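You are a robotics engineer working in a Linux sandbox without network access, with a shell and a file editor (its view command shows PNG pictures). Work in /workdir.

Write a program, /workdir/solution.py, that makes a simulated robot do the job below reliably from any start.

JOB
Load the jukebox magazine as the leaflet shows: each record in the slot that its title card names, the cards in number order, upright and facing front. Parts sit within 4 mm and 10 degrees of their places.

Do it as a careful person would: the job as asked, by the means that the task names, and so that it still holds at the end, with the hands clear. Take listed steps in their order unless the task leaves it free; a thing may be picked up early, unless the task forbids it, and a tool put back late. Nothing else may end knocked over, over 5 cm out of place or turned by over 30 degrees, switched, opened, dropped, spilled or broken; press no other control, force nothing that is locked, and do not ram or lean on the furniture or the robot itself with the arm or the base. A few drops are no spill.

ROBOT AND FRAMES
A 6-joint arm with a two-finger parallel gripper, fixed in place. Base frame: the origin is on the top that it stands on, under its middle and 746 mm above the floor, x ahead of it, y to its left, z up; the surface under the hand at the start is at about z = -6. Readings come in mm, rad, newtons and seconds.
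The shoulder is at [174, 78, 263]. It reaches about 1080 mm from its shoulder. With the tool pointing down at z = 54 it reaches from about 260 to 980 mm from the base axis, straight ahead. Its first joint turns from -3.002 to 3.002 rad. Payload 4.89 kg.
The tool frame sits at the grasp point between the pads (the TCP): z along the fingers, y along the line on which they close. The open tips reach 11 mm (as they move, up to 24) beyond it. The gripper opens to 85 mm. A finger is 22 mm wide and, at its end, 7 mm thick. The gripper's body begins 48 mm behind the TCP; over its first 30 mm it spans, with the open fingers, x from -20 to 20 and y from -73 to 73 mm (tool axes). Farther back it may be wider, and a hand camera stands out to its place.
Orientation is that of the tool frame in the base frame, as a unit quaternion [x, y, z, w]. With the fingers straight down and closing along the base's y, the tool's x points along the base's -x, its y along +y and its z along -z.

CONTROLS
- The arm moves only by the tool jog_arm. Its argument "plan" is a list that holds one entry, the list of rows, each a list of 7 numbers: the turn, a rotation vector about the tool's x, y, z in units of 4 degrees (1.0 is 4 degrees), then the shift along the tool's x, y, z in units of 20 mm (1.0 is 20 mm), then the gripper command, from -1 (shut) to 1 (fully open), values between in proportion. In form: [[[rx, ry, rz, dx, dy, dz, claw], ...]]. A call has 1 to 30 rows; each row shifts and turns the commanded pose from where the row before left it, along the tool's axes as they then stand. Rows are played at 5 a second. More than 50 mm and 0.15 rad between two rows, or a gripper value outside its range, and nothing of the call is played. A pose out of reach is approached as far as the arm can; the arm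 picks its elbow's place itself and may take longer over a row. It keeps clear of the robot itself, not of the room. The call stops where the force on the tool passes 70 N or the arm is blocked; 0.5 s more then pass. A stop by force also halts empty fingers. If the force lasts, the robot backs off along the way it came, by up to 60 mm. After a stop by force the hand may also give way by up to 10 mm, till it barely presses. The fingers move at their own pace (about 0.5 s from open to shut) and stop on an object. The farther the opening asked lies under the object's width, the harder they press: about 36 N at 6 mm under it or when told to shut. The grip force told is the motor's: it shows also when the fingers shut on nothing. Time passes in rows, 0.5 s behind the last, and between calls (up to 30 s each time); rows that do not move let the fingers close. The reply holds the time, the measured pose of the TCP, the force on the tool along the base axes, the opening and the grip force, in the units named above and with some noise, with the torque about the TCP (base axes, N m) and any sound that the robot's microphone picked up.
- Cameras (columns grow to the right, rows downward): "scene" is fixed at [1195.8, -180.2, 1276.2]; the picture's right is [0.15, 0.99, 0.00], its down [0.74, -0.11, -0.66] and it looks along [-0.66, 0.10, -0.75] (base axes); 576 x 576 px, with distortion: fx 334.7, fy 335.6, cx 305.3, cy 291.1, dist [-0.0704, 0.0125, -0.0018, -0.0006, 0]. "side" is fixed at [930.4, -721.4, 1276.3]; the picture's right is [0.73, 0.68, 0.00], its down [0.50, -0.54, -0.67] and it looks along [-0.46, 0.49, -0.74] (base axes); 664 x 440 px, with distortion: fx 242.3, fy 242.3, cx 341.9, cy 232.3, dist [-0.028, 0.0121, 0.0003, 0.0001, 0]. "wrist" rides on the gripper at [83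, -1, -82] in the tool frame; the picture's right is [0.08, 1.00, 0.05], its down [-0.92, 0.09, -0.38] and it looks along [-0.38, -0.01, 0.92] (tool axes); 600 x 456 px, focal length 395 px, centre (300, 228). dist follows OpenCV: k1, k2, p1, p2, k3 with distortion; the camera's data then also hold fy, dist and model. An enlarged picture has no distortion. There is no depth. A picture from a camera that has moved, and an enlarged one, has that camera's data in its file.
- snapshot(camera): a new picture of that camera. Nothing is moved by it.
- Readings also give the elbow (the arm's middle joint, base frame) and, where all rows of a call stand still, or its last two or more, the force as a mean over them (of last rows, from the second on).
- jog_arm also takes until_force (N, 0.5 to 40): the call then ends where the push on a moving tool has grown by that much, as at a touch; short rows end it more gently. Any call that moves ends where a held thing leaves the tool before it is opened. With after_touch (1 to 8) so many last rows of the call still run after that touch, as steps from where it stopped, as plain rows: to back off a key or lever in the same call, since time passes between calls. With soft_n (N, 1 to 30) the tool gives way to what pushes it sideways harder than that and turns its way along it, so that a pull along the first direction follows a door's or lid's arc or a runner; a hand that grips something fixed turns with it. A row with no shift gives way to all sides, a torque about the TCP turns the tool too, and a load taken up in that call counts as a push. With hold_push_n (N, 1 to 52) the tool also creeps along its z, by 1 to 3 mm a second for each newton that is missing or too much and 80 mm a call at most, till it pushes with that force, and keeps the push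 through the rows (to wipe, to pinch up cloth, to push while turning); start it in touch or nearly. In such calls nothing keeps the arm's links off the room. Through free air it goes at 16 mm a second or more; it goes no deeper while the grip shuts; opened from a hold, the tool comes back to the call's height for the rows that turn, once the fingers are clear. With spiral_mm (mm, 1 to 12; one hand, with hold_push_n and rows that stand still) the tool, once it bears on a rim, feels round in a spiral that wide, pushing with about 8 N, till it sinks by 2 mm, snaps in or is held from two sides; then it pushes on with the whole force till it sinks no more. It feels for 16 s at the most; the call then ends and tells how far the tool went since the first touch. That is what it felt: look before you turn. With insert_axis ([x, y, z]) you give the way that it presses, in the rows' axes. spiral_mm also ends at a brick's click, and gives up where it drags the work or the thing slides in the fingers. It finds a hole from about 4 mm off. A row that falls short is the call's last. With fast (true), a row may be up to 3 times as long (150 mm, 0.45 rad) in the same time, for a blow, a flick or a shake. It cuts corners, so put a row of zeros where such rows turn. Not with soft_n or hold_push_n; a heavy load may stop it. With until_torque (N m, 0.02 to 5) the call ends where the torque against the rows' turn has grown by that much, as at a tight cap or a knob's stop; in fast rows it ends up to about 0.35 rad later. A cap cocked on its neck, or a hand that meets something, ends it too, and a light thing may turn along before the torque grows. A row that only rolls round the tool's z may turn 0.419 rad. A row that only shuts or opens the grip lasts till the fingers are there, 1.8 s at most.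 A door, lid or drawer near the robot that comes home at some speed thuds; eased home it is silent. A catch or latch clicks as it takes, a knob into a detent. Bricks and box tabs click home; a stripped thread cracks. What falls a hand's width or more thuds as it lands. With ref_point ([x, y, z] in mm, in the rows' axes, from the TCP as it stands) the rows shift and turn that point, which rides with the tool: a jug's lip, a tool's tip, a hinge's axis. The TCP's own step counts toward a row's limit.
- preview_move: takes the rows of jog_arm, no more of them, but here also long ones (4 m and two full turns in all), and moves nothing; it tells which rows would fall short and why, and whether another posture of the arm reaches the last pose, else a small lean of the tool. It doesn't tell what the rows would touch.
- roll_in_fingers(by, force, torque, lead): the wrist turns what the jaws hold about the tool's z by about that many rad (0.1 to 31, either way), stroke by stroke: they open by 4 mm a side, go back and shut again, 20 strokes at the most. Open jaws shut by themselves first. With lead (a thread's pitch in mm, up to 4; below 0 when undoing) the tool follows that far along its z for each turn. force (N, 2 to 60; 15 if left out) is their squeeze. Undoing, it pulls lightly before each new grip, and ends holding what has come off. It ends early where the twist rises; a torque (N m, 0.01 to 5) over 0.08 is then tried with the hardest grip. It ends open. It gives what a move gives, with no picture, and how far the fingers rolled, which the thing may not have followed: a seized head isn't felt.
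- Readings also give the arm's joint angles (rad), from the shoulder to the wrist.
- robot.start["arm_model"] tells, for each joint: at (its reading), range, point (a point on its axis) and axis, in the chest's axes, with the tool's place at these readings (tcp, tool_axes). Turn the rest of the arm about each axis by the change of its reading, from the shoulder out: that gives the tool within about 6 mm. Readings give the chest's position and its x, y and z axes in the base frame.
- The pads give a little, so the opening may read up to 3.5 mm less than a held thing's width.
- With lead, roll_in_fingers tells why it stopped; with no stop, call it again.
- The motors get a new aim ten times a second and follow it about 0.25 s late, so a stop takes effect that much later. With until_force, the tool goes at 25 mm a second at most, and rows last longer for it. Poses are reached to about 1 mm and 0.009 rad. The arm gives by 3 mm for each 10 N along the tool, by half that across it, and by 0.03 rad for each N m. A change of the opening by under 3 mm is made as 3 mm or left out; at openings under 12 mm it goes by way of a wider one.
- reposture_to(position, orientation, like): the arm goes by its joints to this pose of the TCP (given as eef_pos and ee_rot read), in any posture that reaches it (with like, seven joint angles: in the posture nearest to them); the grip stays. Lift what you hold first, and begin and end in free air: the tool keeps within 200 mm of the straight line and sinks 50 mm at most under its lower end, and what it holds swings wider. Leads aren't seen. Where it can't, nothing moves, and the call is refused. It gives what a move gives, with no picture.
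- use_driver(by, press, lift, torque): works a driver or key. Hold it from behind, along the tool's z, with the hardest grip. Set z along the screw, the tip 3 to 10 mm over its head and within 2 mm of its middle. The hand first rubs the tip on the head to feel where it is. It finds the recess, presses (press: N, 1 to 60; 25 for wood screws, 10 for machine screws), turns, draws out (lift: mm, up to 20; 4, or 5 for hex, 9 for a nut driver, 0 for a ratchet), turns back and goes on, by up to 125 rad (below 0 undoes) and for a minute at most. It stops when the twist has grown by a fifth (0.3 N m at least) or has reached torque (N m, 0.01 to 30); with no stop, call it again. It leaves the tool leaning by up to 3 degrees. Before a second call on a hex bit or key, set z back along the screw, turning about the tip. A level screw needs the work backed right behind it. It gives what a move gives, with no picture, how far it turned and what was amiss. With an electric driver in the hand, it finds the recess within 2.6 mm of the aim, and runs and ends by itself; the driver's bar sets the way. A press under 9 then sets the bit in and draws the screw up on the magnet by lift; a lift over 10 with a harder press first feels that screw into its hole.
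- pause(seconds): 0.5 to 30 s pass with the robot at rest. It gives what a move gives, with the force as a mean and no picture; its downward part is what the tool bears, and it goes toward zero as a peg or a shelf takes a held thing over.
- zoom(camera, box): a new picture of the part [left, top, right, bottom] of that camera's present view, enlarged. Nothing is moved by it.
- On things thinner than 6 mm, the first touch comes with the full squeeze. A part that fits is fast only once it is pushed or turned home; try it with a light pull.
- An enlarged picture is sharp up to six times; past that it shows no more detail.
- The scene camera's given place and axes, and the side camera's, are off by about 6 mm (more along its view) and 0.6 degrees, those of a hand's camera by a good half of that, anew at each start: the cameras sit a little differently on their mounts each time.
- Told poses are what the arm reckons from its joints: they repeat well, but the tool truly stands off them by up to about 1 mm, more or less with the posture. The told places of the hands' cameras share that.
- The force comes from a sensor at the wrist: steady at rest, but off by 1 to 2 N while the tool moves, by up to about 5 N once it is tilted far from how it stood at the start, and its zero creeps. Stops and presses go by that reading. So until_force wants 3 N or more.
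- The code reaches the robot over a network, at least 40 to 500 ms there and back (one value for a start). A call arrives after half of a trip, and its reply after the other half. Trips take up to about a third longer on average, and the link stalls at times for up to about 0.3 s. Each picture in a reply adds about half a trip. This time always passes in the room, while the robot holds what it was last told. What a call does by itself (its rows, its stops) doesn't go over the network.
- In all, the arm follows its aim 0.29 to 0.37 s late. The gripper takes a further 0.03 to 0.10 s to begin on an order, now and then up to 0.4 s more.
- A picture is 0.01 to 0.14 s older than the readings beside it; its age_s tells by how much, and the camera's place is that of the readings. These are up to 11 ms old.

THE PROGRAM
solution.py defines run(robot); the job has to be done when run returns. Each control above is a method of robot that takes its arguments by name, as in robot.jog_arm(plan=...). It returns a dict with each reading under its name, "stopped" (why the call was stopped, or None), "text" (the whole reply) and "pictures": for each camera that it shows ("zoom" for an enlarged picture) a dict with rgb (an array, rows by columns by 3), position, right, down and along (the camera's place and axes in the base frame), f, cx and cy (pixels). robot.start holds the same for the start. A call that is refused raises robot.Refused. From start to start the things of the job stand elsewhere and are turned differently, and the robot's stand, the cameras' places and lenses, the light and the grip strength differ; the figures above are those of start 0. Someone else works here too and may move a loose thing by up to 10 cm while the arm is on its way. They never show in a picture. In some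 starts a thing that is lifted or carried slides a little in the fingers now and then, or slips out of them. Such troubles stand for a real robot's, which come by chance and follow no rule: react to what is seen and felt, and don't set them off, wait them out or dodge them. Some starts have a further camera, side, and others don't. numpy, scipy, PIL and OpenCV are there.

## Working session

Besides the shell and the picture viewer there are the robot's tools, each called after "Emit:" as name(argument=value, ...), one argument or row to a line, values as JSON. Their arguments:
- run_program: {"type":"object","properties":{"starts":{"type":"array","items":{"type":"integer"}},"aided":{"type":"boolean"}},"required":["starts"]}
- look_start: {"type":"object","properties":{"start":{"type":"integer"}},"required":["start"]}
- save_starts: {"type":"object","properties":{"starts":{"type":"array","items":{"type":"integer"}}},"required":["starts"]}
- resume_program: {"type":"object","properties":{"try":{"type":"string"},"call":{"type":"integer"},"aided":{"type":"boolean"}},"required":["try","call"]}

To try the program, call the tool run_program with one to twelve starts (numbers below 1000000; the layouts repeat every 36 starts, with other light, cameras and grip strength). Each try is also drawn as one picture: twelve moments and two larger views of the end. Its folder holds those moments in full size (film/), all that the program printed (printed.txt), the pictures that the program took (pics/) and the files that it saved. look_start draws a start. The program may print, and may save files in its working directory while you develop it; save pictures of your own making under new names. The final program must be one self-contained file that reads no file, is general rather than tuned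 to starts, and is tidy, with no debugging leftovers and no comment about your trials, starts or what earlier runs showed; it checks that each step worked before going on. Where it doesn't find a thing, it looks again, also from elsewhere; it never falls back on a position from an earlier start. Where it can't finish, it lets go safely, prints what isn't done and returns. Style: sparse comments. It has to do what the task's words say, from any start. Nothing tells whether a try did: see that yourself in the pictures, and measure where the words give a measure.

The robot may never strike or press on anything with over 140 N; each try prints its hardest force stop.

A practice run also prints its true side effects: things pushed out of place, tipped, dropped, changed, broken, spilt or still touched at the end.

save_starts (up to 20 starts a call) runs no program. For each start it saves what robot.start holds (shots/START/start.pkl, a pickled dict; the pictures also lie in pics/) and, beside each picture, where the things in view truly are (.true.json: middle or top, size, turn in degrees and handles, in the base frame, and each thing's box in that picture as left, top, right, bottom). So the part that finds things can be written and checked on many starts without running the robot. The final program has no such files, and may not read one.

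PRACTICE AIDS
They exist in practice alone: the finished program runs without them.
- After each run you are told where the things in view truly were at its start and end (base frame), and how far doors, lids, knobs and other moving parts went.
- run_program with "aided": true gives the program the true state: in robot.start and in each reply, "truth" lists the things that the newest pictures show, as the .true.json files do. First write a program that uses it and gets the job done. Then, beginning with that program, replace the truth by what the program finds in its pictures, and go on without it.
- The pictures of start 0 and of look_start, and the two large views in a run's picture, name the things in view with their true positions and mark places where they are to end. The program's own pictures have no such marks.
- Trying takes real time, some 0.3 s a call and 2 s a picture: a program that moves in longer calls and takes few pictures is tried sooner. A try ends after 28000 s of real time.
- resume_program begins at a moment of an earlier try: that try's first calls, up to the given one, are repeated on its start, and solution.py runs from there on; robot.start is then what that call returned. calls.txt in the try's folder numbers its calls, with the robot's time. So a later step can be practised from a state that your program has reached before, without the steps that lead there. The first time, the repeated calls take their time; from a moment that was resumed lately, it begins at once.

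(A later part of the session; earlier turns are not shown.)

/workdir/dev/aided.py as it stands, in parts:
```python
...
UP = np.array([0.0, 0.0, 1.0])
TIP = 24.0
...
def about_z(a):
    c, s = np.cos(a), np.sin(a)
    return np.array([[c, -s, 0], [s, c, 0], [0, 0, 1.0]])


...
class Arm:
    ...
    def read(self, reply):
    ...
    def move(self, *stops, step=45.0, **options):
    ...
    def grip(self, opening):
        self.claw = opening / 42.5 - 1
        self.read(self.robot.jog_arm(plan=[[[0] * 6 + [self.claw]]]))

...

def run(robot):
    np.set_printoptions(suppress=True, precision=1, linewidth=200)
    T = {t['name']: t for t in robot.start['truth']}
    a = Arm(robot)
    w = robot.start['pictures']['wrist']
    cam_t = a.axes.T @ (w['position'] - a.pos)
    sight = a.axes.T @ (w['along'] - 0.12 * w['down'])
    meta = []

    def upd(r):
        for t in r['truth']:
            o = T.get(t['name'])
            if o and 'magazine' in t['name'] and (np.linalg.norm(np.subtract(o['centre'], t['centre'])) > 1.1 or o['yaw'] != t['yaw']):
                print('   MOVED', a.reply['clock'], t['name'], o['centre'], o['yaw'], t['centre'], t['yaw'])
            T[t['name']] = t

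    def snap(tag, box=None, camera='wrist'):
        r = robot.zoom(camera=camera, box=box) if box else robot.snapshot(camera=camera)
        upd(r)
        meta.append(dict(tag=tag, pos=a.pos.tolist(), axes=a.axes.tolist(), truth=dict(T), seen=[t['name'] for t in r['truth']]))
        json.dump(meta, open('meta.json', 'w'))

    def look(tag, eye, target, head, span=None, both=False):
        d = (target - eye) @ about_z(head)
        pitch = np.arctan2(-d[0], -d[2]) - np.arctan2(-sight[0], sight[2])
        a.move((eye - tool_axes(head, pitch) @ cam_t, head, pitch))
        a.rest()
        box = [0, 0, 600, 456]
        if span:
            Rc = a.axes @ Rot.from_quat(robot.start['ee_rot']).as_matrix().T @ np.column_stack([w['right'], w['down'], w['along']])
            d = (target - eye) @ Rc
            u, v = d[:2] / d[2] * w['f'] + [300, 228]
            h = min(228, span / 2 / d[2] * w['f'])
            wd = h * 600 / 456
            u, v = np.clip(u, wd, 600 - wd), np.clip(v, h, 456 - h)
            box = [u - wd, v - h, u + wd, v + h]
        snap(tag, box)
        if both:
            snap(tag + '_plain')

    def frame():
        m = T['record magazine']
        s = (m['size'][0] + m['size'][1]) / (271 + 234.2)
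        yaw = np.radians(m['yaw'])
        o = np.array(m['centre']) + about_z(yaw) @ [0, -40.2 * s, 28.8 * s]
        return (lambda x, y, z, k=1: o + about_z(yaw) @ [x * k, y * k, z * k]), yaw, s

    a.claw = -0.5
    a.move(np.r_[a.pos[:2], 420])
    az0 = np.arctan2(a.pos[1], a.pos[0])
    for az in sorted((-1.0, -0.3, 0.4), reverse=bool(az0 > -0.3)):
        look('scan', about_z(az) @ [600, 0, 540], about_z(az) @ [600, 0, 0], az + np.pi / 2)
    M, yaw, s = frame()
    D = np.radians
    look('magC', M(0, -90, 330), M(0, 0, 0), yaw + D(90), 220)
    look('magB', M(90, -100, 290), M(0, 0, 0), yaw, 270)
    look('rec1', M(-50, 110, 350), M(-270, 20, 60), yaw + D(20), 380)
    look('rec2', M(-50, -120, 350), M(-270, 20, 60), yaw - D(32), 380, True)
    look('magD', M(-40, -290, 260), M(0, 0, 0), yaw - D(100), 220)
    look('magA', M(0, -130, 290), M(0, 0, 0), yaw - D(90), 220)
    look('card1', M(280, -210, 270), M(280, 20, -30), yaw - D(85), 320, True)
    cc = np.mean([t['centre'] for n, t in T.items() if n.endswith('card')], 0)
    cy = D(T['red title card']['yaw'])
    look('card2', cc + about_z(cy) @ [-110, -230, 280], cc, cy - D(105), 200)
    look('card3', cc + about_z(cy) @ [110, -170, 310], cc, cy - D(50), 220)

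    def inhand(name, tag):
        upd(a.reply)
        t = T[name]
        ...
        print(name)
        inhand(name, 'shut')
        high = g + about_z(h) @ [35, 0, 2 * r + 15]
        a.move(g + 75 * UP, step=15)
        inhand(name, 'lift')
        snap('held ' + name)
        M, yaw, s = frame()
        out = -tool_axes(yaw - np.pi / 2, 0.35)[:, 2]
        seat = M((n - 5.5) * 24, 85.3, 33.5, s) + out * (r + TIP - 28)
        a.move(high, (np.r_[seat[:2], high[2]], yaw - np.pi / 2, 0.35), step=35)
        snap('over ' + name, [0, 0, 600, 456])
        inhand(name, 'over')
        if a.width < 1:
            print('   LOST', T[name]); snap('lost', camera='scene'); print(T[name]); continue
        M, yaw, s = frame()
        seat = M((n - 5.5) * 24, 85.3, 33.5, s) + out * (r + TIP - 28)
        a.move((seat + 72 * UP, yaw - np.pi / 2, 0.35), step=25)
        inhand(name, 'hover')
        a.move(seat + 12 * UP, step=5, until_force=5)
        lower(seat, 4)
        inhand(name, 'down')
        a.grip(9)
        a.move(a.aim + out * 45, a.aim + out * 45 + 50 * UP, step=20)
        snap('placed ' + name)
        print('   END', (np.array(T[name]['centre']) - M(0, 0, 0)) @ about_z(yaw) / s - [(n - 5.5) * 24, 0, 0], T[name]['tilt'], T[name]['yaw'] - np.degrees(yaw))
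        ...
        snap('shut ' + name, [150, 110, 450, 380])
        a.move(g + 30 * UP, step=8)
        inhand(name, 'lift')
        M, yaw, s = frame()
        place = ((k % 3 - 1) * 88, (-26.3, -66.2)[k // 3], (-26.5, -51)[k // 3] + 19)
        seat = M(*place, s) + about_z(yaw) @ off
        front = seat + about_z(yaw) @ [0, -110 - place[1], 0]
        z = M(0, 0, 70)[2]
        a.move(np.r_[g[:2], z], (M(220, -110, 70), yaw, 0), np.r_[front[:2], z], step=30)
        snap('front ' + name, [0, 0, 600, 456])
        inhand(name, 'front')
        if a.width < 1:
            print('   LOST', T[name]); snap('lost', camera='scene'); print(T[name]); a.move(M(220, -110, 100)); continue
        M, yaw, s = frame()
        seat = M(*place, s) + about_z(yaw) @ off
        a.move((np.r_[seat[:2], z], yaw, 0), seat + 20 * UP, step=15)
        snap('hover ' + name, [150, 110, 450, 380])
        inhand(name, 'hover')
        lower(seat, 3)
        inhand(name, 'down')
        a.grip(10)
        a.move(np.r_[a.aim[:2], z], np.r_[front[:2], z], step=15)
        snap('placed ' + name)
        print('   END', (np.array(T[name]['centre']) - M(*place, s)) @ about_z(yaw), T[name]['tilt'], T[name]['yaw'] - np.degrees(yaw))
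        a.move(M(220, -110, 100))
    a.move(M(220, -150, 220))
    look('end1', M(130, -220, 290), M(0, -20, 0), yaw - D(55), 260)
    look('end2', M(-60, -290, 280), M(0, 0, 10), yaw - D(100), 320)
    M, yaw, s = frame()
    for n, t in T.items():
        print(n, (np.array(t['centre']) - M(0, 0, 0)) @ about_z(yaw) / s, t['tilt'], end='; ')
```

View /workdir/dev/m1.png

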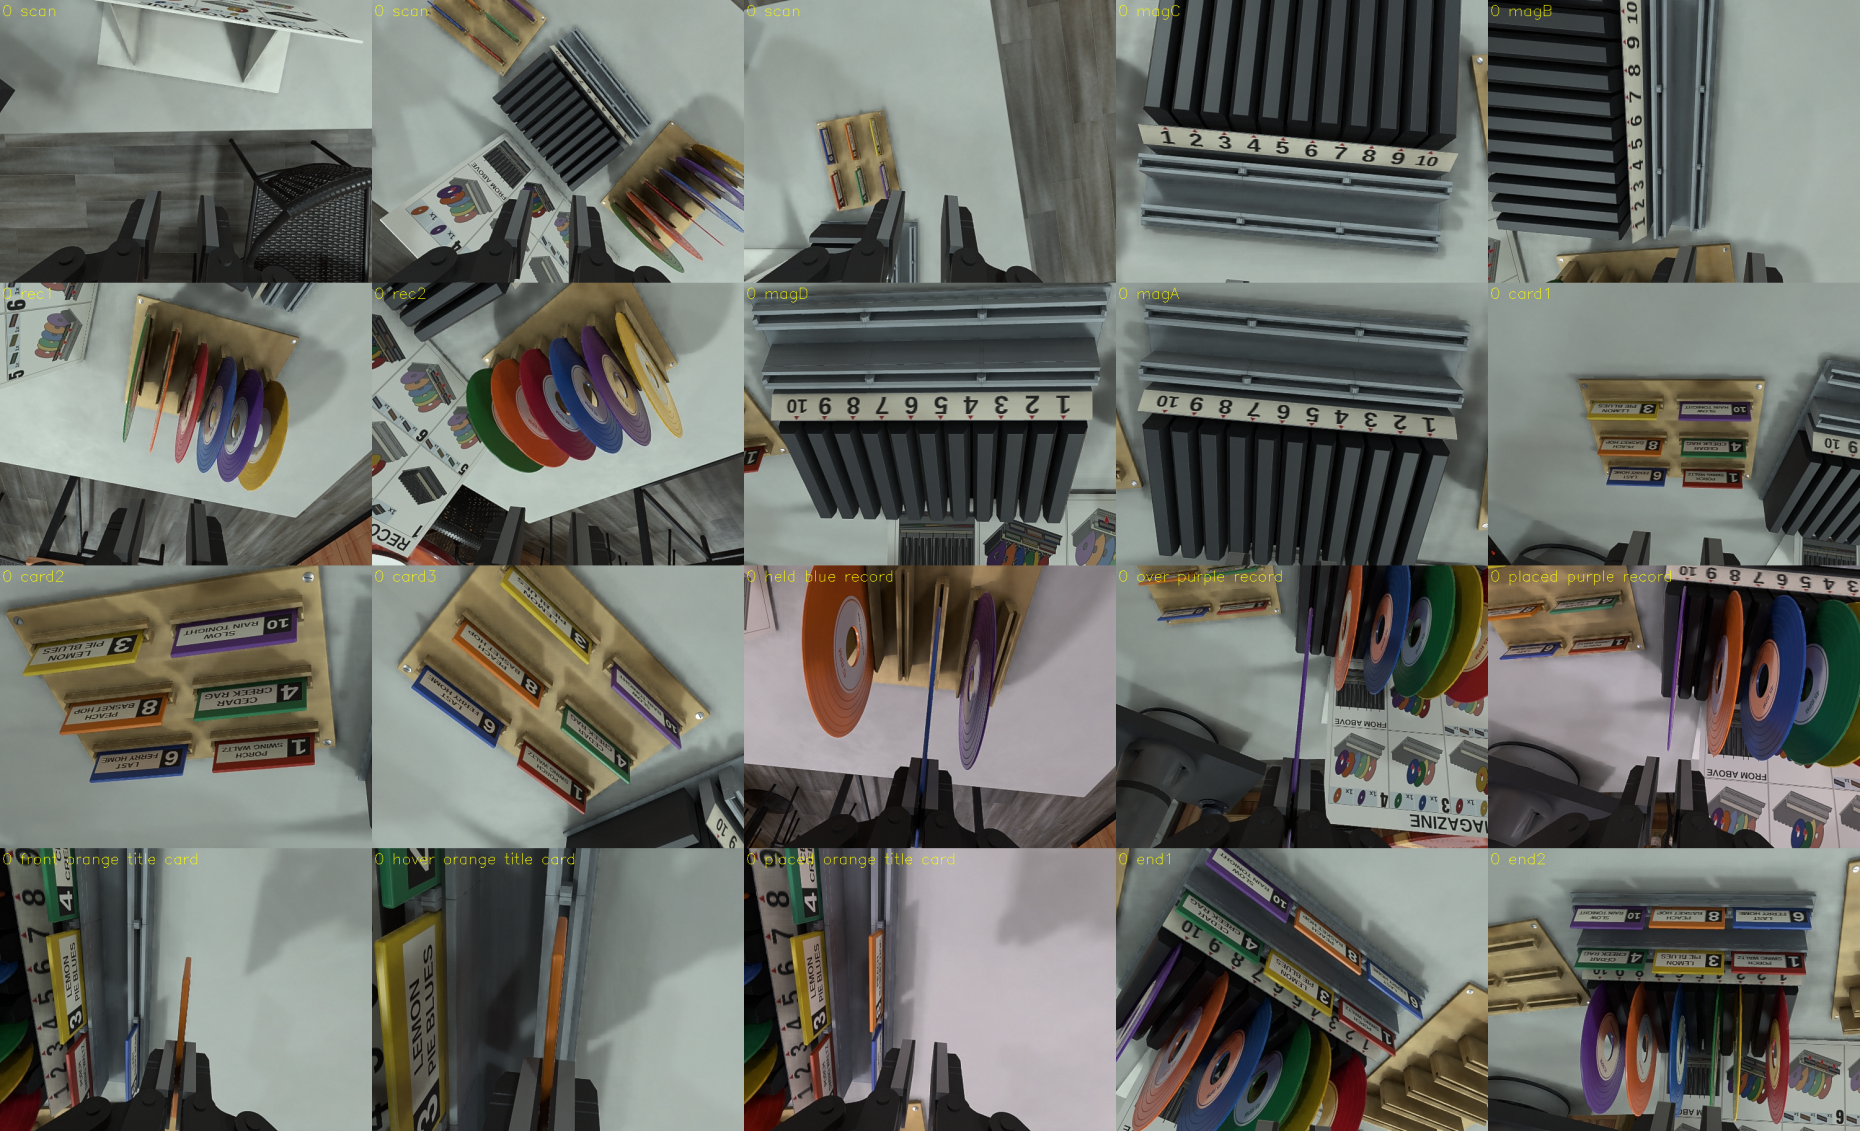

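```bash
cd /workdir && python3 - <<'E'
s=open('dev/aided.py').read()
s=s.replace("UP = np","import builtins\ndef print(*a, **k):\n    with open('log.txt', 'a') as f: builtins.print(*a, **k, file=f)\nFULL = True\nUP = np",1)
s=s.replace("85.3, 33.5","85.6, 40.7")
s=s.replace("    a.claw = -0.5\n","")
s=s.replace("look('scan', about_z(az) @ [600, 0, 540], about_z(az) @ [600, 0, 0], az + np.pi / 2)","look('scan', about_z(az) @ [640, 0, 570], about_z(az) @ [640, 0, 0], az + 0.15)")
s=s.replace("    D = np.radians\n","    D = np.radians\n    print(robot.preview_move(plan=[[[0, 0, 0, 30, 0, 0, 1]]]), robot.preview_move(plan=[[[0, 0, 0, 1, 0, 0, 1]]])['text'])\n")
s=s.replace("M(-40, -290, 260), M(0, 0, 0), yaw - D(100)","M(30, -210, 240), M(0, 0, 0), yaw - D(82)")
s=s.replace("    look('magA', M(0, -130, 290), M(0, 0, 0), yaw - D(90), 220)\n","    look('magA', M(-60, -90, 300), M(0, 0, 0), yaw - D(112), 220, True)\n")
s=s.replace("a.move(high, (np.r_[seat[:2], high[2]], yaw - np.pi / 2, 0.35), step=35)","a.move(high, (np.r_[M((n - 5.5) * 12, -30, 0)[:2], high[2]], yaw - np.pi / 2, 0.05), step=40)")
s=s.replace("a.move((seat + 72 * UP, yaw - np.pi / 2, 0.35), step=25)","a.move((np.r_[seat[:2], high[2]], yaw - np.pi / 2, 0.35), seat + 65 * UP, step=30)")
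s=s.replace("M(-60, -290, 280), M(0, 0, 10), yaw - D(100)","M(0, -220, 290), M(0, 0, 10), yaw - D(90)")
s=s.replace("a.move(np.r_[g[:2], z], (M(220, -110, 70), yaw, 0), np.r_[front[:2], z], step=30)","a.move(np.r_[g[:2], z], (M(200, -110, 130), yaw, 0), M(40, -90, 190), step=40)")
s=s.replace("a.move((np.r_[seat[:2], z], yaw, 0), seat + 20 * UP, step=15)","a.move((np.r_[seat[:2], z + 100], yaw, 0), seat + 20 * UP, step=25)")
s=s.replace("a.move(np.r_[a.aim[:2], z], np.r_[front[:2], z], step=15)","a.move(a.aim + 20 * UP, step=10); a.move(np.r_[a.aim[:2], z + 100], step=30)")
s=s.replace("        a.move(M(220, -110, 100))\n","").replace("; a.move(M(220, -110, 100)); continue","; continue")
s=s.replace("snap('hover ' + name, [150, 110, 450, 380])","snap('hover ' + name, [30, 0, 530, 380])")
open('dev/aided.py','w').write(s)
E
cp dev/aided.py solution.py
```

```text
(no output)
```

Emit:
run_program(
  starts=[2,8,3,18,34,13],
  aided=true,
)

```text
start 2: the program ran to its end; ended at 391 s after 271 calls; force stops 0; side effects: none; picture: runs/009_start2/film.png
truly, at the start (base frame, mm): red record middle [287.0, -821.0, 103.0], turned 90.0 degrees; red title card middle [294.0, -332.0, 23.0], turned 90.0 degrees; yellow record middle [416.0, -855.0, 103.0], turned 90.0 degrees; yellow title card middle [412.0, -222.0, 23.0], turned 90.0 degrees; green record middle [201.0, -799.0, 103.0], turned 90.0 degrees; green title card middle [353.0, -333.0, 23.0], turned 90.0 degrees; blue record middle [330.0, -832.0, 103.0], turned 90.0 degrees; blue title card middle [295.0, -221.0, 23.0], turned 90.0 degrees; orange record middle [245.0, -810.0, 103.0], turned 90.0 degrees; orange title card middle [353.0, -221.0, 23.0], turned 90.0 degrees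; purple record middle [372.0, -843.0, 103.0], turned 90.0 degrees; purple title card middle [412.0, -333.0, 23.0], turned 90.0 degrees; record magazine middle [314.0, -554.0, 29.0], turned 83.0 degrees
truly, at the end (base frame, mm): red record middle [252.0, -664.0, 103.0], turned -7.0 degrees; red title card middle [374.0, -655.0, 51.0], turned 84.0 degrees; yellow record middle [258.0, -612.0, 103.0], turned -7.0 degrees; yellow title card middle [578.0, -395.0, -4.0], turned -175.0 degrees; green record middle [261.0, -587.0, 103.0], turned -7.0 degrees; green title card middle [396.0, -469.0, 51.0], turned 83.0 degrees; blue record middle [267.0, -534.0, 103.0], turned -7.0 degrees; blue title card middle [416.0, -662.0, 25.0], turned 83.0 degrees; orange record middle [273.0, -486.0, 103.0], turned -7.0 degrees; orange title card middle [443.0, -679.0, 1.0], turned -96.0 degrees; purple record middle [279.0, -433.0, 103.0], turned -7.0 degrees; purple title card middle [438.0, -474.0, 25.0], turned 84.0 degrees; record magazine middle [314.0, -554.0, 29.0], turned 83.0 degrees

start 8: the program crashed; ended at 20 s after 11 calls; force stops 0; side effects: none; picture: runs/009_start8/film.png
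truly, at the start (base frame, mm): red record middle [809.0, 156.0, 88.0], turned 176.0 degrees; red title card middle [313.0, 193.0, 19.0], turned 176.0 degrees; yellow record middle [843.0, 265.0, 88.0], turned 176.0 degrees; yellow title card middle [223.0, 301.0, 19.0], turned 176.0 degrees; green record middle [786.0, 83.0, 88.0], turned 176.0 degrees; green title card middle [316.0, 244.0, 19.0], turned 176.0 degrees; blue record middle [820.0, 192.0, 88.0], turned 176.0 degrees; blue title card middle [217.0, 199.0, 19.0], turned 176.0 degrees; orange record middle [797.0, 119.0, 88.0], turned 176.0 degrees; orange title card middle [220.0, 250.0, 19.0], turned 176.0 degrees; purple record middle [832.0, 228.0, 88.0], turned 176.0 degrees; purple title card middle [319.0, 295.0, 19.0], turned 176.0 degrees; magazine leaflet middle [571.0, -129.0, 128.0], turned 171.0 degrees
truly, at the end (base frame, mm): red record middle [809.0, 156.0, 88.0], turned 176.0 degrees; red title card middle [313.0, 193.0, 19.0], turned 176.0 degrees; yellow record middle [843.0, 265.0, 88.0], turned 176.0 degrees; yellow title card middle [223.0, 301.0, 19.0], turned 176.0 degrees; green record middle [786.0, 83.0, 88.0], turned 176.0 degrees; green title card middle [316.0, 244.0, 19.0], turned 176.0 degrees; blue record middle [820.0, 192.0, 88.0], turned 176.0 degrees; blue title card middle [217.0, 199.0, 19.0], turned 176.0 degrees; orange record middle [797.0, 119.0, 88.0], turned 176.0 degrees; orange title card middle [220.0, 250.0, 19.0], turned 176.0 degrees; purple record middle [832.0, 228.0, 88.0], turned 176.0 degrees; purple title card middle [319.0, 295.0, 19.0], turned 176.0 degrees
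Traceback (most recent call last):
  File "solution.py", line 153, in run
    M, yaw, s = frame()
                ~~~~~^^
  File "solution.py", line 143, in frame
    m = T['record magazine']
        ~^^^^^^^^^^^^^^^^^^^
KeyError: 'record magazine'

start 3: the program ran to its end; ended at 416 s after 291 calls; force stops 0; side effects: none; picture: runs/009_start3/film.png
truly, at the start (base frame, mm): red record middle [278.0, -755.0, 103.0], turned 85.0 degrees; red title card middle [321.0, -268.0, 23.0], turned 85.0 degrees; yellow record middle [404.0, -798.0, 103.0], turned 85.0 degrees; yellow title card middle [448.0, -167.0, 23.0], turned 85.0 degrees; green record middle [194.0, -727.0, 103.0], turned 85.0 degrees; green title card middle [380.0, -273.0, 23.0], turned 85.0 degrees; blue record middle [320.0, -769.0, 103.0], turned 85.0 degrees; blue title card middle [330.0, -157.0, 23.0], turned 85.0 degrees; orange record middle [362.0, -784.0, 103.0], turned -95.0 degrees; orange title card middle [389.0, -162.0, 23.0], turned 85.0 degrees; purple record middle [236.0, -741.0, 103.0], turned -95.0 degrees; purple title card middle [439.0, -278.0, 23.0], turned 85.0 degrees; record magazine middle [327.0, -493.0, 28.0], turned 80.0 degrees
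truly, at the end (base frame, mm): red record middle [258.0, -599.0, 103.0], turned -10.0 degrees; red title card middle [380.0, -599.0, 51.0], turned 80.0 degrees; yellow record middle [267.0, -548.0, 103.0], turned -10.0 degrees; yellow title card middle [397.0, -506.0, 51.0], turned 80.0 degrees; green record middle [271.0, -524.0, 103.0], turned -10.0 degrees; green title card middle [414.0, -413.0, 51.0], turned 80.0 degrees; blue record middle [281.0, -469.0, 103.0], turned -10.0 degrees; blue title card middle [425.0, -608.0, 25.0], turned 80.0 degrees; orange record middle [290.0, -421.0, 103.0], turned 170.0 degrees; orange title card middle [439.0, -514.0, 25.0], turned 80.0 degrees; purple record middle [299.0, -373.0, 103.0], turned 170.0 degrees; purple title card middle [457.0, -421.0, 25.0], turned 80.0 degrees; record magazine middle [327.0, -493.0, 28.0], turned 80.0 degrees

start 18: the program ran to its end; ended at 411 s after 267 calls; force stops 0; side effects: none; picture: runs/009_start18/film.png
truly, at the start (base frame, mm): red record middle [775.0, -243.0, 91.0], turned 140.0 degrees; red title card middle [400.0, 79.0, 18.0], turned 140.0 degrees; yellow record middle [873.0, -172.0, 91.0], turned 140.0 degrees; yellow title card middle [391.0, 226.0, 18.0], turned 140.0 degrees; green record middle [710.0, -291.0, 91.0], turned 140.0 degrees; green title card middle [434.0, 120.0, 18.0], turned 140.0 degrees; blue record middle [808.0, -220.0, 91.0], turned 140.0 degrees; blue title card middle [322.0, 144.0, 18.0], turned 140.0 degrees; orange record middle [742.0, -268.0, 91.0], turned 140.0 degrees; orange title card middle [357.0, 185.0, 18.0], turned 140.0 degrees; purple record middle [840.0, -197.0, 91.0], turned 140.0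 degrees; purple title card middle [469.0, 161.0, 18.0], turned 140.0 degrees; record magazine middle [595.0, -48.0, 23.0], turned 114.0 degrees
truly, at the end (base frame, mm): red record middle [597.0, -163.0, 90.0], turned 24.0 degrees; red title card middle [400.0, 78.0, 18.0], turned 140.0 degrees; yellow record middle [578.0, -120.0, 91.0], turned 24.0 degrees; yellow title card middle [654.0, -22.0, 43.0], turned 114.0 degrees; green record middle [568.0, -97.0, 90.0], turned 24.0 degrees; green title card middle [619.0, 56.0, 43.0], turned 114.0 degrees; blue record middle [550.0, -55.0, 91.0], turned 24.0 degrees; blue title card middle [539.0, 171.0, -3.0], turned -125.0 degrees; orange record middle [530.0, -11.0, 90.0], turned 24.0 degrees; orange title card middle [690.0, -6.0, 20.0], turned 114.0 degrees; purple record middle [513.0, 28.0, 90.0], turned 24.0 degrees; purple title card middle [468.0, 160.0, 18.0], turned 140.0 degrees; record magazine middle [595.0, -48.0, 23.0], turned 114.0 degrees

start 34: the program ran to its end; ended at 490 s after 277 calls; force stops 0; side effects: none; picture: runs/009_start34/film.png
truly, at the start (base frame, mm): red record middle [360.0, -797.0, 93.0], turned 94.0 degrees; red title card middle [336.0, -300.0, 23.0], turned 94.0 degrees; yellow record middle [321.0, -790.0, 93.0], turned 94.0 degrees; yellow title card middle [431.0, -198.0, 23.0], turned 94.0 degrees; green record middle [284.0, -783.0, 93.0], turned 94.0 degrees; green title card middle [386.0, -297.0, 23.0], turned 94.0 degrees; blue record middle [396.0, -804.0, 93.0], turned 94.0 degrees; blue title card middle [330.0, -204.0, 23.0], turned 94.0 degrees; orange record middle [472.0, -818.0, 93.0], turned 94.0 degrees; orange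 title card middle [380.0, -201.0, 23.0], turned 94.0 degrees; purple record middle [434.0, -811.0, 93.0], turned 94.0 degrees; purple title card middle [437.0, -294.0, 23.0], turned 94.0 degrees; record magazine middle [370.0, -531.0, 28.0], turned 96.0 degrees
truly, at the end (base frame, mm): red record middle [338.0, -633.0, 93.0], turned 6.0 degrees; red title card middle [438.0, -607.0, 48.0], turned 96.0 degrees; yellow record middle [334.0, -593.0, 93.0], turned 6.0 degrees; yellow title card middle [432.0, -525.0, 48.0], turned 96.0 degrees; green record middle [331.0, -570.0, 93.0], turned 6.0 degrees; green title card middle [423.0, -444.0, 48.0], turned 96.0 degrees; blue record middle [327.0, -526.0, 93.0], turned 6.0 degrees; blue title card middle [476.0, -602.0, 25.0], turned 96.0 degrees; orange record middle [323.0, -480.0, 93.0], turned 6.0 degrees; orange title card middle [468.0, -522.0, 25.0], turned 96.0 degrees; purple record middle [318.0, -437.0, 93.0], turned 6.0 degrees; purple title card middle [459.0, -441.0, 25.0], turned 96.0 degrees; record magazine middle [370.0, -531.0, 28.0], turned 96.0 degrees

start 13: the program ran to its end; ended at 493 s after 308 calls; force stops 0; side effects: none; picture: runs/009_start13/film.png
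truly, at the start (base frame, mm): red record middle [285.0, -823.0, 90.0], turned 89.0 degrees; red title card middle [298.0, -326.0, 20.0], turned 89.0 degrees; yellow record middle [397.0, -852.0, 90.0], turned 89.0 degrees; yellow title card middle [402.0, -230.0, 20.0], turned 89.0 degrees; green record middle [210.0, -803.0, 90.0], turned 89.0 degrees; green title card middle [350.0, -327.0, 20.0], turned 89.0 degrees; blue record middle [322.0, -832.0, 90.0], turned 89.0 degrees; blue title card middle [299.0, -229.0, 20.0], turned 89.0 degrees; orange record middle [247.0, -813.0, 90.0], turned 89.0 degrees; orange title card middle [351.0, -229.0, 20.0], turned 89.0 degrees; purple record middle [359.0, -842.0, 90.0], turned 89.0 degrees; purple title card middle [401.0, -328.0, 20.0], turned 89.0 degrees; record magazine middle [314.0, -555.0, 25.0], turned 101.0 degrees
truly, at the end (base frame, mm): red record middle [291.0, -663.0, 90.0], turned 11.0 degrees; red title card middle [390.0, -624.0, 44.0], turned 101.0 degrees; yellow record middle [283.0, -621.0, 90.0], turned 11.0 degrees; yellow title card middle [378.0, -543.0, 44.0], turned 101.0 degrees; green record middle [278.0, -596.0, 90.0], turned 11.0 degrees; green title card middle [360.0, -463.0, 44.0], turned 101.0 degrees; blue record middle [270.0, -552.0, 90.0], turned 11.0 degrees; blue title card middle [428.0, -618.0, 22.0], turned 101.0 degrees; orange record middle [261.0, -508.0, 90.0], turned 11.0 degrees; orange title card middle [412.0, -537.0, 22.0], turned 101.0 degrees; purple record middle [252.0, -463.0, 90.0], turned 11.0 degrees; purple title card middle [397.0, -456.0, 22.0], turned 102.0 degrees; record magazine middle [314.0, -555.0, 25.0], turned 101.0 degrees
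```

```bash
cd /workdir; head -1 runs/009_start2/log.txt | cut -c1-600; head -1 runs/009_start2/log.txt | rev | cut -c1-200 | rev; grep -H "NOTE\|SHORT\|MOVED\|LOST" runs/009_*/log.txt | cut -c9-260
```

```text
{'stopped': None, 'text': 'would fall short: row 1 (row 1: joint 3 at its end (1 is at the shoulder); short by 279.0 mm and 0.0 rad; no clear posture reaches the last pose from here)', 'would fall short': 'row 1 (row 1: joint 3 at its end (1 is at the shoulder); short by 279.0 mm and 0.0 rad; no clear posture reaches the last pose from here)', 'truth': [{'name': 'red record', 'centre': [287.0, -821.0, 103.0], 'size': [187.0, 187.0, 2.0], 'yaw': 90.0, 'tilt': 90, 'foot_top_z': [10.0, 197.0]}, {'name': 'red title card', 'centre': [294.0, -332.0, 23.0], 'size': [86.0, 3.0, 41.0], 'yaw': 90.0, 'ti
_start18/log.txt:   NOTE 268.4 ['stopped in row 4: the held thing left the tool; the commanded pose is now the measured one']
_start18/log.txt:   SHORT [-0.1  0.2 -0.3] [ 0. -0. -0.]
_start18/log.txt:   LOST {'name': 'red title card', 'centre': [400.0, 78.0, 18.0], 'size': [78.0, 3.0, 37.0], 'yaw': 140.0, 'tilt': 0, 'foot_top_z': [0.0, 37.0]}
_start18/log.txt:   NOTE 350.7 ['stopped in row 7: the held thing left the tool; the commanded pose is now the measured one']
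_start18/log.txt:   SHORT [-201.2  131.   -87.9] [ 0.   0.  -0.2]
_start18/log.txt:   LOST {'name': 'blue title card', 'centre': [520.0, 71.0, 90.0], 'size': [78.0, 3.0, 37.0], 'yaw': -111.0, 'tilt': 70, 'foot_top_z': [51.0, 129.0]}
_start18/log.txt:   NOTE 396.0 ['stopped in row 4: the held thing left the tool; the commanded pose is now the measured one']
_start18/log.txt:   SHORT [0.1 0.3 0.4] [ 0.  0. -0.]
_start18/log.txt:   LOST {'name': 'purple title card', 'centre': [468.0, 160.0, 18.0], 'size': [78.0, 3.0, 37.0], 'yaw': 140.0, 'tilt': 5, 'foot_top_z': [0.0, 37.0]}
_start2/log.txt:   NOTE 268.4 ['stopped in row 7: the held thing left the tool; the commanded pose is now the measured one']
_start2/log.txt:   SHORT [ 29.6 171.9 -66.9] [ 0.  0. -0.]
_start2/log.txt:   LOST {'name': 'yellow title card', 'centre': [506.0, -338.0, 47.0], 'size': [86.0, 3.0, 41.0], 'yaw': 91.0, 'tilt': 73, 'foot_top_z': [16.0, 77.0]}
_start2/log.txt:   NOTE 348.4 ['stopped in row 13: the held thing left the tool; the commanded pose is now the measured one']
_start2/log.txt:   SHORT [-0.6 -0.4  0.4] [-0.  0. -0.]
_start2/log.txt:   LOST {'name': 'orange title card', 'centre': [439.0, -560.0, 36.0], 'size': [86.0, 3.0, 41.0], 'yaw': 85.0, 'tilt': 3, 'foot_top_z': [15.0, 57.0]}bash: rev: command not found
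bash: rev: command not found
```

```bash
cd /workdir && for s in 2 18; do echo "== $s"; tail -n +2 runs/009_start$s/log.txt | grep -v "SHORT\|LOST\|^{\|touch\|NOTE" | sed 's/fresh True//; s/  */ /g' | cut -c1-60 | awk '/^[a-z]/{printf "\n"} {printf "%s|",$0}' | cut -c1-330; echo; done
```

```text
== 2

red record| shut 61.3 w 2.1 [-0.4 0.5 89.4] tilt 90 | lift 63.2 w 2.1 [-0.2 0.5 89.9] tilt 90 | over 67.9 w 2.1 [-0.2 0.6 89.2] tilt 90 | hover 70.7 w 2.1 [-0.5 0.7 89. ] tilt 90 | down 78.3 w 2.1 [ 0.4 0.4 89.6] tilt 90 | END [ 0.5 85. 39.9] 89 -90.0|
yellow record| shut 88.9 w 2.1 [ 0.6 0.4 88.9] tilt 90 | lift 90.9 w 2.1 [ 0.5 0.3 89.4] tilt 90 | over 95.5 w 2.1 [ 0.5 0.6 88.9] tilt 90 | hover 98.2 w 2.1 [ 0.7 0.1 89.3] tilt 90 | down 106.2 w 2.1 [ 0.6 -0.2 89.1] tilt 90 | END [ 1.1 85.4 39.9] 89 -90.0|
green record| shut 117.0 w 2.1 [ 0.9 -0.2 89. ] tilt 90 | lift 119.0 w 2.1 [ 1.1 0.3 89. ] tilt 90 | over 123.6 w 2.1 [ 1.6 0.7 88.7] tilt 90 | hover 126.3 w 2.1 [ 1.6 0.5 88.4] tilt 90 | down 134.1 w 2.1 [ 1.2 0.6 89.6] tilt 90 | END [ 0.5 85.4 39.9] 89 -90.0|
blue record| shut 145.0 w 2.1 [ 0.1 -0.2 89.2] tilt 90 | lift 146.9 w 2.1 [-0.1 -0.1 88.9] tilt 90 | over 151.5 w 2.1 [ 0.2 0.6 89.2] tilt 90 | hover 154.3 w 2.1 [ 0.3 0.5 88.7] tilt 90 | down 162.2 w 2.1 [ 0.6 0.6 89.3] tilt 90 | END [ 1.1 85.8 39.9] 89 -90.0|
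orange record| shut 172.9 w 2.1 [-0.6 0.2 89. ] tilt 90 | lift 174.8 w 2.1 [-0.5 0.3 88.8] tilt 90 | over 179.4 w 2.1 [-0.3 -0.1 88.9] tilt 90 | hover 182.2 w 2.1 [-0. 0.1 88.3] tilt 90 | down 190.3 w 2.1 [-0. 0.4 88.7] tilt 90 | END [-1. 85.8 39.9] 91 -90.0|
purple record| shut 201.1 w 2.1 [-0.4 0.3 89.9] tilt 90 | lift 203.1 w 2.1 [-0.4 -0.2 89.8] tilt 90 | over 207.7 w 2.1 [ 0.4 0.4 90. ] tilt 90 | hover 210.4 w 2.1 [-0.8 -0.3 89.4] tilt 90 | down 218.3 w 2.1 [ 0. 0.2 90. ] tilt 90 | END [ 0.5 86.3 39.9] 89 -90.0|
red title card| shut 229.7 w 3.5 [-5.2 0.4 28.9] tilt 0 | lift 231.5 w 3.1 [-5.5 -0.2 28.6] tilt 0 | front 234.9 w 3.5 [-5.9 1.3 29.1] tilt 0 | hover 238.2 w 3.5 [-5.6 1.3 28.6] tilt 0 | down 254.1 w 3.5 [-5.6 1.1 28.3] tilt 0 | END [ 1.8 -0.3 -0.9] 0 1.0|
yellow title card| shut 264.6 w 3.5 [12.5 0.2 29. ] tilt 0 | lift 266.4 w 3.1 [12.3 0.4 28.9] tilt 0 | front 268.4 w 0.0 [ 22.7 23. 136.2] tilt 73 |
green title card| shut 273.7 w 3.5 [ 4. 0.1 28.7] tilt 0 | lift 275.5 w 3.1 [ 3.6 0.3 28.4] tilt 0 | front 278.4 w 3.5 [ 3.8 -1. 28.7] tilt 0 | hover 281.4 w 3.5 [ 3.6 -0.9 28.8] tilt 0 | down 297.6 w 3.5 [ 3.9 -0.5 28.7] tilt 0 | END [-0.4 0.6 -0.9] 1 0.0|
blue title card| shut 307.8 w 3.1 [-4. -0. 29.] tilt 0 | lift 309.5 w 3.1 [-4. 0.3 28.7] tilt 0 | front 313.1 w 3.5 [-4.4 0.8 28.9] tilt 0 | hover 316.7 w 3.5 [-4.5 1.8 28.4] tilt 0 | down 332.4 w 3.1 [-4.3 0.4 28.7] tilt 0 | END [-0. 0.2 -0.6] 1 0.0|
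orange title card| shut 343.4 w 3.5 [13.3 0.2 28.1] tilt 0 | lift 345.1 w 3.5 [13. 0.5 27.5] tilt 0 | front 348.4 w 0.0 [-30.7 -8.9 214.3] tilt 3 |
purple title card| shut 354.5 w 3.1 [ 4.2 0.3 28.8] tilt 0 | lift 356.3 w 3.1 [ 3.2 0.1 28.6] tilt 0 | front 359.1 w 3.5 [ 3.5 -0.5 28.3] tilt 0 | hover 362.0 w 3.5 [ 3.5 -1. 28.6] tilt 0 | down 378.3 w 3.5 [ 3.8 0. 29. ] tilt 0 | END [-0.2 1.2 -0.6] 0 1.0|
red record [-108.4 84.9 39.9] 90; red title card [-86.3 -26.|

== 18

red record| shut 66.8 w 2.1 [ 0.6 -0.3 80.9] tilt 90 | lift 68.9 w 2.1 [-0. 0.2 81.3] tilt 90 | over 73.8 w 2.1 [ 5. 0.2 84.7] tilt 90 | hover 76.8 w 2.1 [ 5. 0.1 85.2] tilt 90 | down 96.3 w 2.1 [ 5.2 0.2 85.2] tilt 90 | END [-0.3 86.2 39.7] 90 -90.00000000000001|
yellow record| shut 107.9 w 2.1 [-0.1 -0.1 80.5] tilt 90 | lift 109.8 w 2.1 [-0.2 0. 81.5] tilt 90 | over 114.6 w 2.1 [ 0.4 0.3 80.7] tilt 90 | hover 117.6 w 2.1 [ 0.6 0.6 81.4] tilt 90 | down 125.6 w 2.1 [-0. 0.4 80.8] tilt 90 | END [ 0.7 85.6 40.7] 90 -90.00000000000001|
green record| shut 137.3 w 2.1 [-0.1 0.1 80.5] tilt 90 | lift 139.3 w 2.1 [-0.2 -0. 81.3] tilt 90 | over 144.3 w 2.1 [ 0.3 0.1 80.3] tilt 90 | hover 146.9 w 2.1 [ 0.3 0.3 81.3] tilt 90 | down 154.7 w 2.1 [ 0.3 0.4 81. ] tilt 90 | END [ 0.5 86.2 39.7] 89 -90.00000000000001|
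blue record| shut 166.4 w 2.1 [ 0.5 0.3 80.8] tilt 90 | lift 168.5 w 2.1 [ 1.3 -0.1 81.3] tilt 90 | over 173.4 w 2.1 [ 1.3 0. 80.9] tilt 90 | hover 176.2 w 2.1 [ 1.5 -0.1 81.7] tilt 90 | down 184.2 w 2.1 [ 1.3 -0.2 80.8] tilt 90 | END [-0.8 85.6 40.7] 91 -90.00000000000001|
orange record| shut 196.0 w 2.1 [-0.1 0.3 81.2] tilt 90 | lift 197.9 w 2.1 [ 0.2 0.3 81.5] tilt 90 | over 202.8 w 2.1 [ 0.2 -0.1 81.7] tilt 90 | hover 205.7 w 2.1 [ 0.4 0.4 82.2] tilt 90 | down 213.5 w 2.1 [ 0.4 0.5 81.1] tilt 90 | END [ 1.6 85.5 40.7] 88 -90.00000000000001|
purple record| shut 225.1 w 2.1 [-0.4 0.2 80.5] tilt 90 | lift 227.2 w 2.1 [ 0.3 -0.6 81.2] tilt 90 | over 232.1 w 2.1 [ 0.3 0.4 80.6] tilt 90 | hover 235.0 w 2.1 [ 4.8 0.3 85.7] tilt 90 | down 254.1 w 2.1 [ 4.7 1.1 85.7] tilt 90 | END [-0.6 85.3 39.7] 90 -90.00000000000001|
red title card| shut 266.6 w 3.1 [-4.8 0.3 26.4] tilt 0 | lift 268.4 w 0.0 [-4.7 -0.7 56.2] tilt 0 | front 272.2 w 0.0 [ 153.3 -256.4 224.1] tilt 0 |
yellow title card| shut 279.4 w 3.1 [11.3 0.1 26.4] tilt 0 | lift 281.4 w 3.1 [12. -0.4 26.6] tilt 0 | front 285.0 w 3.1 [11.4 0.4 26.1] tilt 0 | hover 288.1 w 3.1 [11.8 -0.6 25.6] tilt 0 | down 305.5 w 3.1 [12.3 0.1 25.9] tilt 0 | END [-0.8 1.9 -0.8] 3 -1.4210854715202004e-14|
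green title card| shut 316.9 w 3.1 [ 3.6 -0.4 26.6] tilt 1 | lift 318.8 w 3.1 [ 3.6 -0.3 26.7] tilt 0 | front 322.3 w 3.1 [ 3. -0.7 26.7] tilt 0 | hover 325.4 w 3.1 [ 2.9 -1. 26.8] tilt 0 | down 335.2 w 3.1 [ 3.3 -0.7 26.9] tilt 0 | END [-0.3 -0.5 -0.8] 2 -1.4210854715202004e-14|
blue title card| shut 346.6 w 3.1 [-4.8 -0.4 27.3] tilt 0 | lift 348.5 w 3.1 [-5.1 0.4 40.1] tilt 2 | front 350.7 w 0.0 [-96.2 -39.4 63.3] tilt 70 |
orange title card| shut 356.8 w 3.1 [11.7 -0. 26. ] tilt 0 | lift 358.7 w 3.1 [11.3 -0.1 26.2] tilt 0 | front 362.5 w 3.1 [12.4 0.3 26. ] tilt 0 | hover 365.6 w 3.1 [11.8 0.3 25.6] tilt 0 | down 383.2 w 3.1 [12.3 0.3 26.1] tilt 0 | END [-0.3 0.2 0.1] 2 -1.4210854715202004e-14|
purple title card| shut 394.3 w 3.1 [ 4.1 -0.6 27.2] tilt 0 | lift 396.0 w 0.0 [ 3.1 -1.1 56.9] tilt 5 | front 399.3 w 0.0 [ 201.3 -160.9 223.1] tilt 5 |
red record [-108.3 86.2 39.7] 90; red title card [198.8 170.|
```

```bash
cd /workdir && python3 - <<'E'
s=open('dev/aided.py').read()
s=s[:s.index('def run(robot)')]
open('dev/lib.py','w').write(s)
s+='''
def run(robot):
    np.set_printoptions(suppress=True, precision=1, linewidth=200)
    a = Arm(robot)
    get = lambda n: [t for t in a.reply['truth'] if t['name'] == n][0]
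    a.move(np.r_[a.pos[:2], 400])
    for rnd, depth in enumerate((22, 16, 22)):
        for col in 'red yellow green blue orange purple'.split():
            name = col + ' title card'
            t = get(name)
            if t['tilt'] > 12:
                continue
            c, h, top = np.array(t['centre']), np.radians(t['yaw']), t['size'][2] / 2
            g = c + [0, 0, top + TIP - depth]
            a.claw = 20 / 42.5 - 1
            a.move((np.r_[g[:2], a.aim[2]], h, 0), g + 30 * UP)
            a.move(g, step=10)
            a.grip(0)
            out = []
            F = about_z(h)
            for d in ([0, 0, 0], [0, 0, 15], [0, 0, 30], [0, 0, 60], [0, -60, 60], [0, -120, 60], [0, -180, 60], [0, -180, 120], [0, -180, 60], [0, -90, 60], [0, 0, 60], [0, 0, 20]):
                a.move(g + F @ d, step=30)
                t = get(name)
                rel = a.axes.T @ (np.array(t['centre']) - a.pos)
                out.append(f"{rel[0]:.0f},{rel[2]:.0f},{t['tilt']}")
                if a.width < 1:
                    break
            print(name, depth, a.reply['clock'], a.reply['grip_force'], ' '.join(out))
            if a.width > 1:
                a.move(g, step=3, until_force=6)
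                a.grip(12)
            a.move(np.r_[a.aim[:2], g[2] + 50])
'''
open('solution.py','w').write(s)
E
```

```text
(no output)
```

Emit:
run_program(
  starts=[2,18,54],
  aided=true,
)

```text
start 2: the program ran to its end; ended at 324 s after 250 calls; force stops 0; side effects: none; picture: runs/010_start2/film.png
truly, at the start (base frame, mm): red record middle [287.0, -821.0, 103.0], turned 90.0 degrees; red title card middle [294.0, -332.0, 23.0], turned 90.0 degrees; yellow record middle [416.0, -855.0, 103.0], turned 90.0 degrees; yellow title card middle [412.0, -222.0, 23.0], turned 90.0 degrees; green record middle [201.0, -799.0, 103.0], turned 90.0 degrees; green title card middle [353.0, -333.0, 23.0], turned 90.0 degrees; blue record middle [330.0, -832.0, 103.0], turned 90.0 degrees; blue title card middle [295.0, -221.0, 23.0], turned 90.0 degrees; orange record middle [245.0, -810.0, 103.0], turned 90.0 degrees; orange title card middle [353.0, -221.0, 23.0], turned 90.0 degrees; purple record middle [372.0, -843.0, 103.0], turned 90.0 degrees; purple title card middle [412.0, -333.0, 23.0], turned 90.0 degrees; record magazine middle [314.0, -554.0, 29.0], turned 83.0 degrees
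truly, at the end (base frame, mm): red record middle [287.0, -821.0, 103.0], turned 90.0 degrees; red title card middle [293.0, -333.0, 23.0], turned 90.0 degrees; yellow record middle [416.0, -855.0, 103.0], turned 90.0 degrees; yellow title card middle [412.0, -223.0, 23.0], turned 90.0 degrees; green record middle [201.0, -799.0, 103.0], turned 90.0 degrees; green title card middle [381.0, -359.0, 2.0], turned 90.0 degrees; blue record middle [330.0, -832.0, 103.0], turned 90.0 degrees; blue title card middle [294.0, -221.0, 23.0], turned 90.0 degrees; orange record middle [245.0, -810.0, 103.0], turned 90.0 degrees; orange title card middle [354.0, -222.0, 23.0], turned 90.0 degrees; purple record middle [372.0, -843.0, 103.0], turned 90.0 degrees; purple title card middle [389.0, -333.0, 12.0], turned 90.0 degrees; record magazine middle [314.0, -554.0, 29.0], turned 83.0 degrees

start 18: the program ran to its end; ended at 333 s after 242 calls; force stops 0; side effects: none; picture: runs/010_start18/film.png
truly, at the start (base frame, mm): red record middle [775.0, -243.0, 91.0], turned 140.0 degrees; red title card middle [400.0, 79.0, 18.0], turned 140.0 degrees; yellow record middle [873.0, -172.0, 91.0], turned 140.0 degrees; yellow title card middle [391.0, 226.0, 18.0], turned 140.0 degrees; green record middle [710.0, -291.0, 91.0], turned 140.0 degrees; green title card middle [434.0, 120.0, 18.0], turned 140.0 degrees; blue record middle [808.0, -220.0, 91.0], turned 140.0 degrees; blue title card middle [322.0, 144.0, 18.0], turned 140.0 degrees; orange record middle [742.0, -268.0, 91.0], turned 140.0 degrees; orange title card middle [357.0, 185.0, 18.0], turned 140.0 degrees; purple record middle [840.0, -197.0, 91.0], turned 140.0 degrees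; purple title card middle [469.0, 161.0, 18.0], turned 140.0 degrees; record magazine middle [595.0, -48.0, 23.0], turned 114.0 degrees
truly, at the end (base frame, mm): red record middle [775.0, -243.0, 91.0], turned 140.0 degrees; red title card middle [400.0, 80.0, 18.0], turned 140.0 degrees; yellow record middle [873.0, -172.0, 91.0], turned 140.0 degrees; yellow title card middle [520.0, 367.0, -7.0], turned 115.0 degrees; green record middle [710.0, -291.0, 91.0], turned 140.0 degrees; green title card middle [442.0, 78.0, 6.0], turned -50.0 degrees; blue record middle [808.0, -220.0, 91.0], turned 140.0 degrees; blue title card middle [324.0, 146.0, 18.0], turned 140.0 degrees; orange record middle [742.0, -268.0, 91.0], turned 140.0 degrees; orange title card middle [357.0, 184.0, 18.0], turned 140.0 degrees; purple record middle [840.0, -197.0, 91.0], turned 140.0 degrees; purple title card middle [469.0, 160.0, 18.0], turned 140.0 degrees; record magazine middle [595.0, -48.0, 23.0], turned 114.0 degrees; magazine leaflet middle [396.0, -275.0, 115.0], turned 152.0 degrees

start 54: the program ran to its end; ended at 464 s after 325 calls; force stops 1, the hardest at 81 N; side effects: none; picture: runs/010_start54/film.png
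truly, at the start (base frame, mm): red record middle [775.0, -244.0, 91.0], turned 140.0 degrees; red title card middle [400.0, 79.0, 18.0], turned 140.0 degrees; yellow record middle [873.0, -173.0, 91.0], turned 140.0 degrees; yellow title card middle [391.0, 226.0, 18.0], turned 140.0 degrees; green record middle [710.0, -291.0, 91.0], turned 140.0 degrees; green title card middle [434.0, 120.0, 18.0], turned 140.0 degrees; blue record middle [807.0, -220.0, 91.0], turned 140.0 degrees; blue title card middle [322.0, 144.0, 18.0], turned 140.0 degrees; orange record middle [742.0, -268.0, 91.0], turned 140.0 degrees; orange title card middle [357.0, 185.0, 18.0], turned 140.0 degrees; purple record middle [840.0, -197.0, 91.0], turned 140.0 degrees; purple title card middle [469.0, 161.0, 18.0], turned 140.0 degrees; magazine leaflet middle [396.0, -275.0, 115.0], turned 152.0 degrees
truly, at the end (base frame, mm): red record middle [775.0, -244.0, 91.0], turned 140.0 degrees; red title card middle [400.0, 78.0, 18.0], turned 140.0 degrees; yellow record middle [873.0, -173.0, 91.0], turned 140.0 degrees; yellow title card middle [391.0, 225.0, 18.0], turned 140.0 degrees; green record middle [710.0, -291.0, 91.0], turned 140.0 degrees; green title card middle [433.0, 119.0, 18.0], turned 140.0 degrees; blue record middle [807.0, -220.0, 91.0], turned 140.0 degrees; blue title card middle [322.0, 143.0, 18.0], turned 140.0 degrees; orange record middle [742.0, -268.0, 91.0], turned 140.0 degrees; orange title card middle [357.0, 185.0, 18.0], turned 140.0 degrees; purple record middle [840.0, -197.0, 91.0], turned 140.0 degrees; purple title card middle [469.0, 162.0, 18.0], turned 140.0 degrees; record magazine middle [595.0, -49.0, 23.0], turned 114.0 degrees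; magazine leaflet middle [396.0, -275.0, 115.0], turned 152.0 degrees
```

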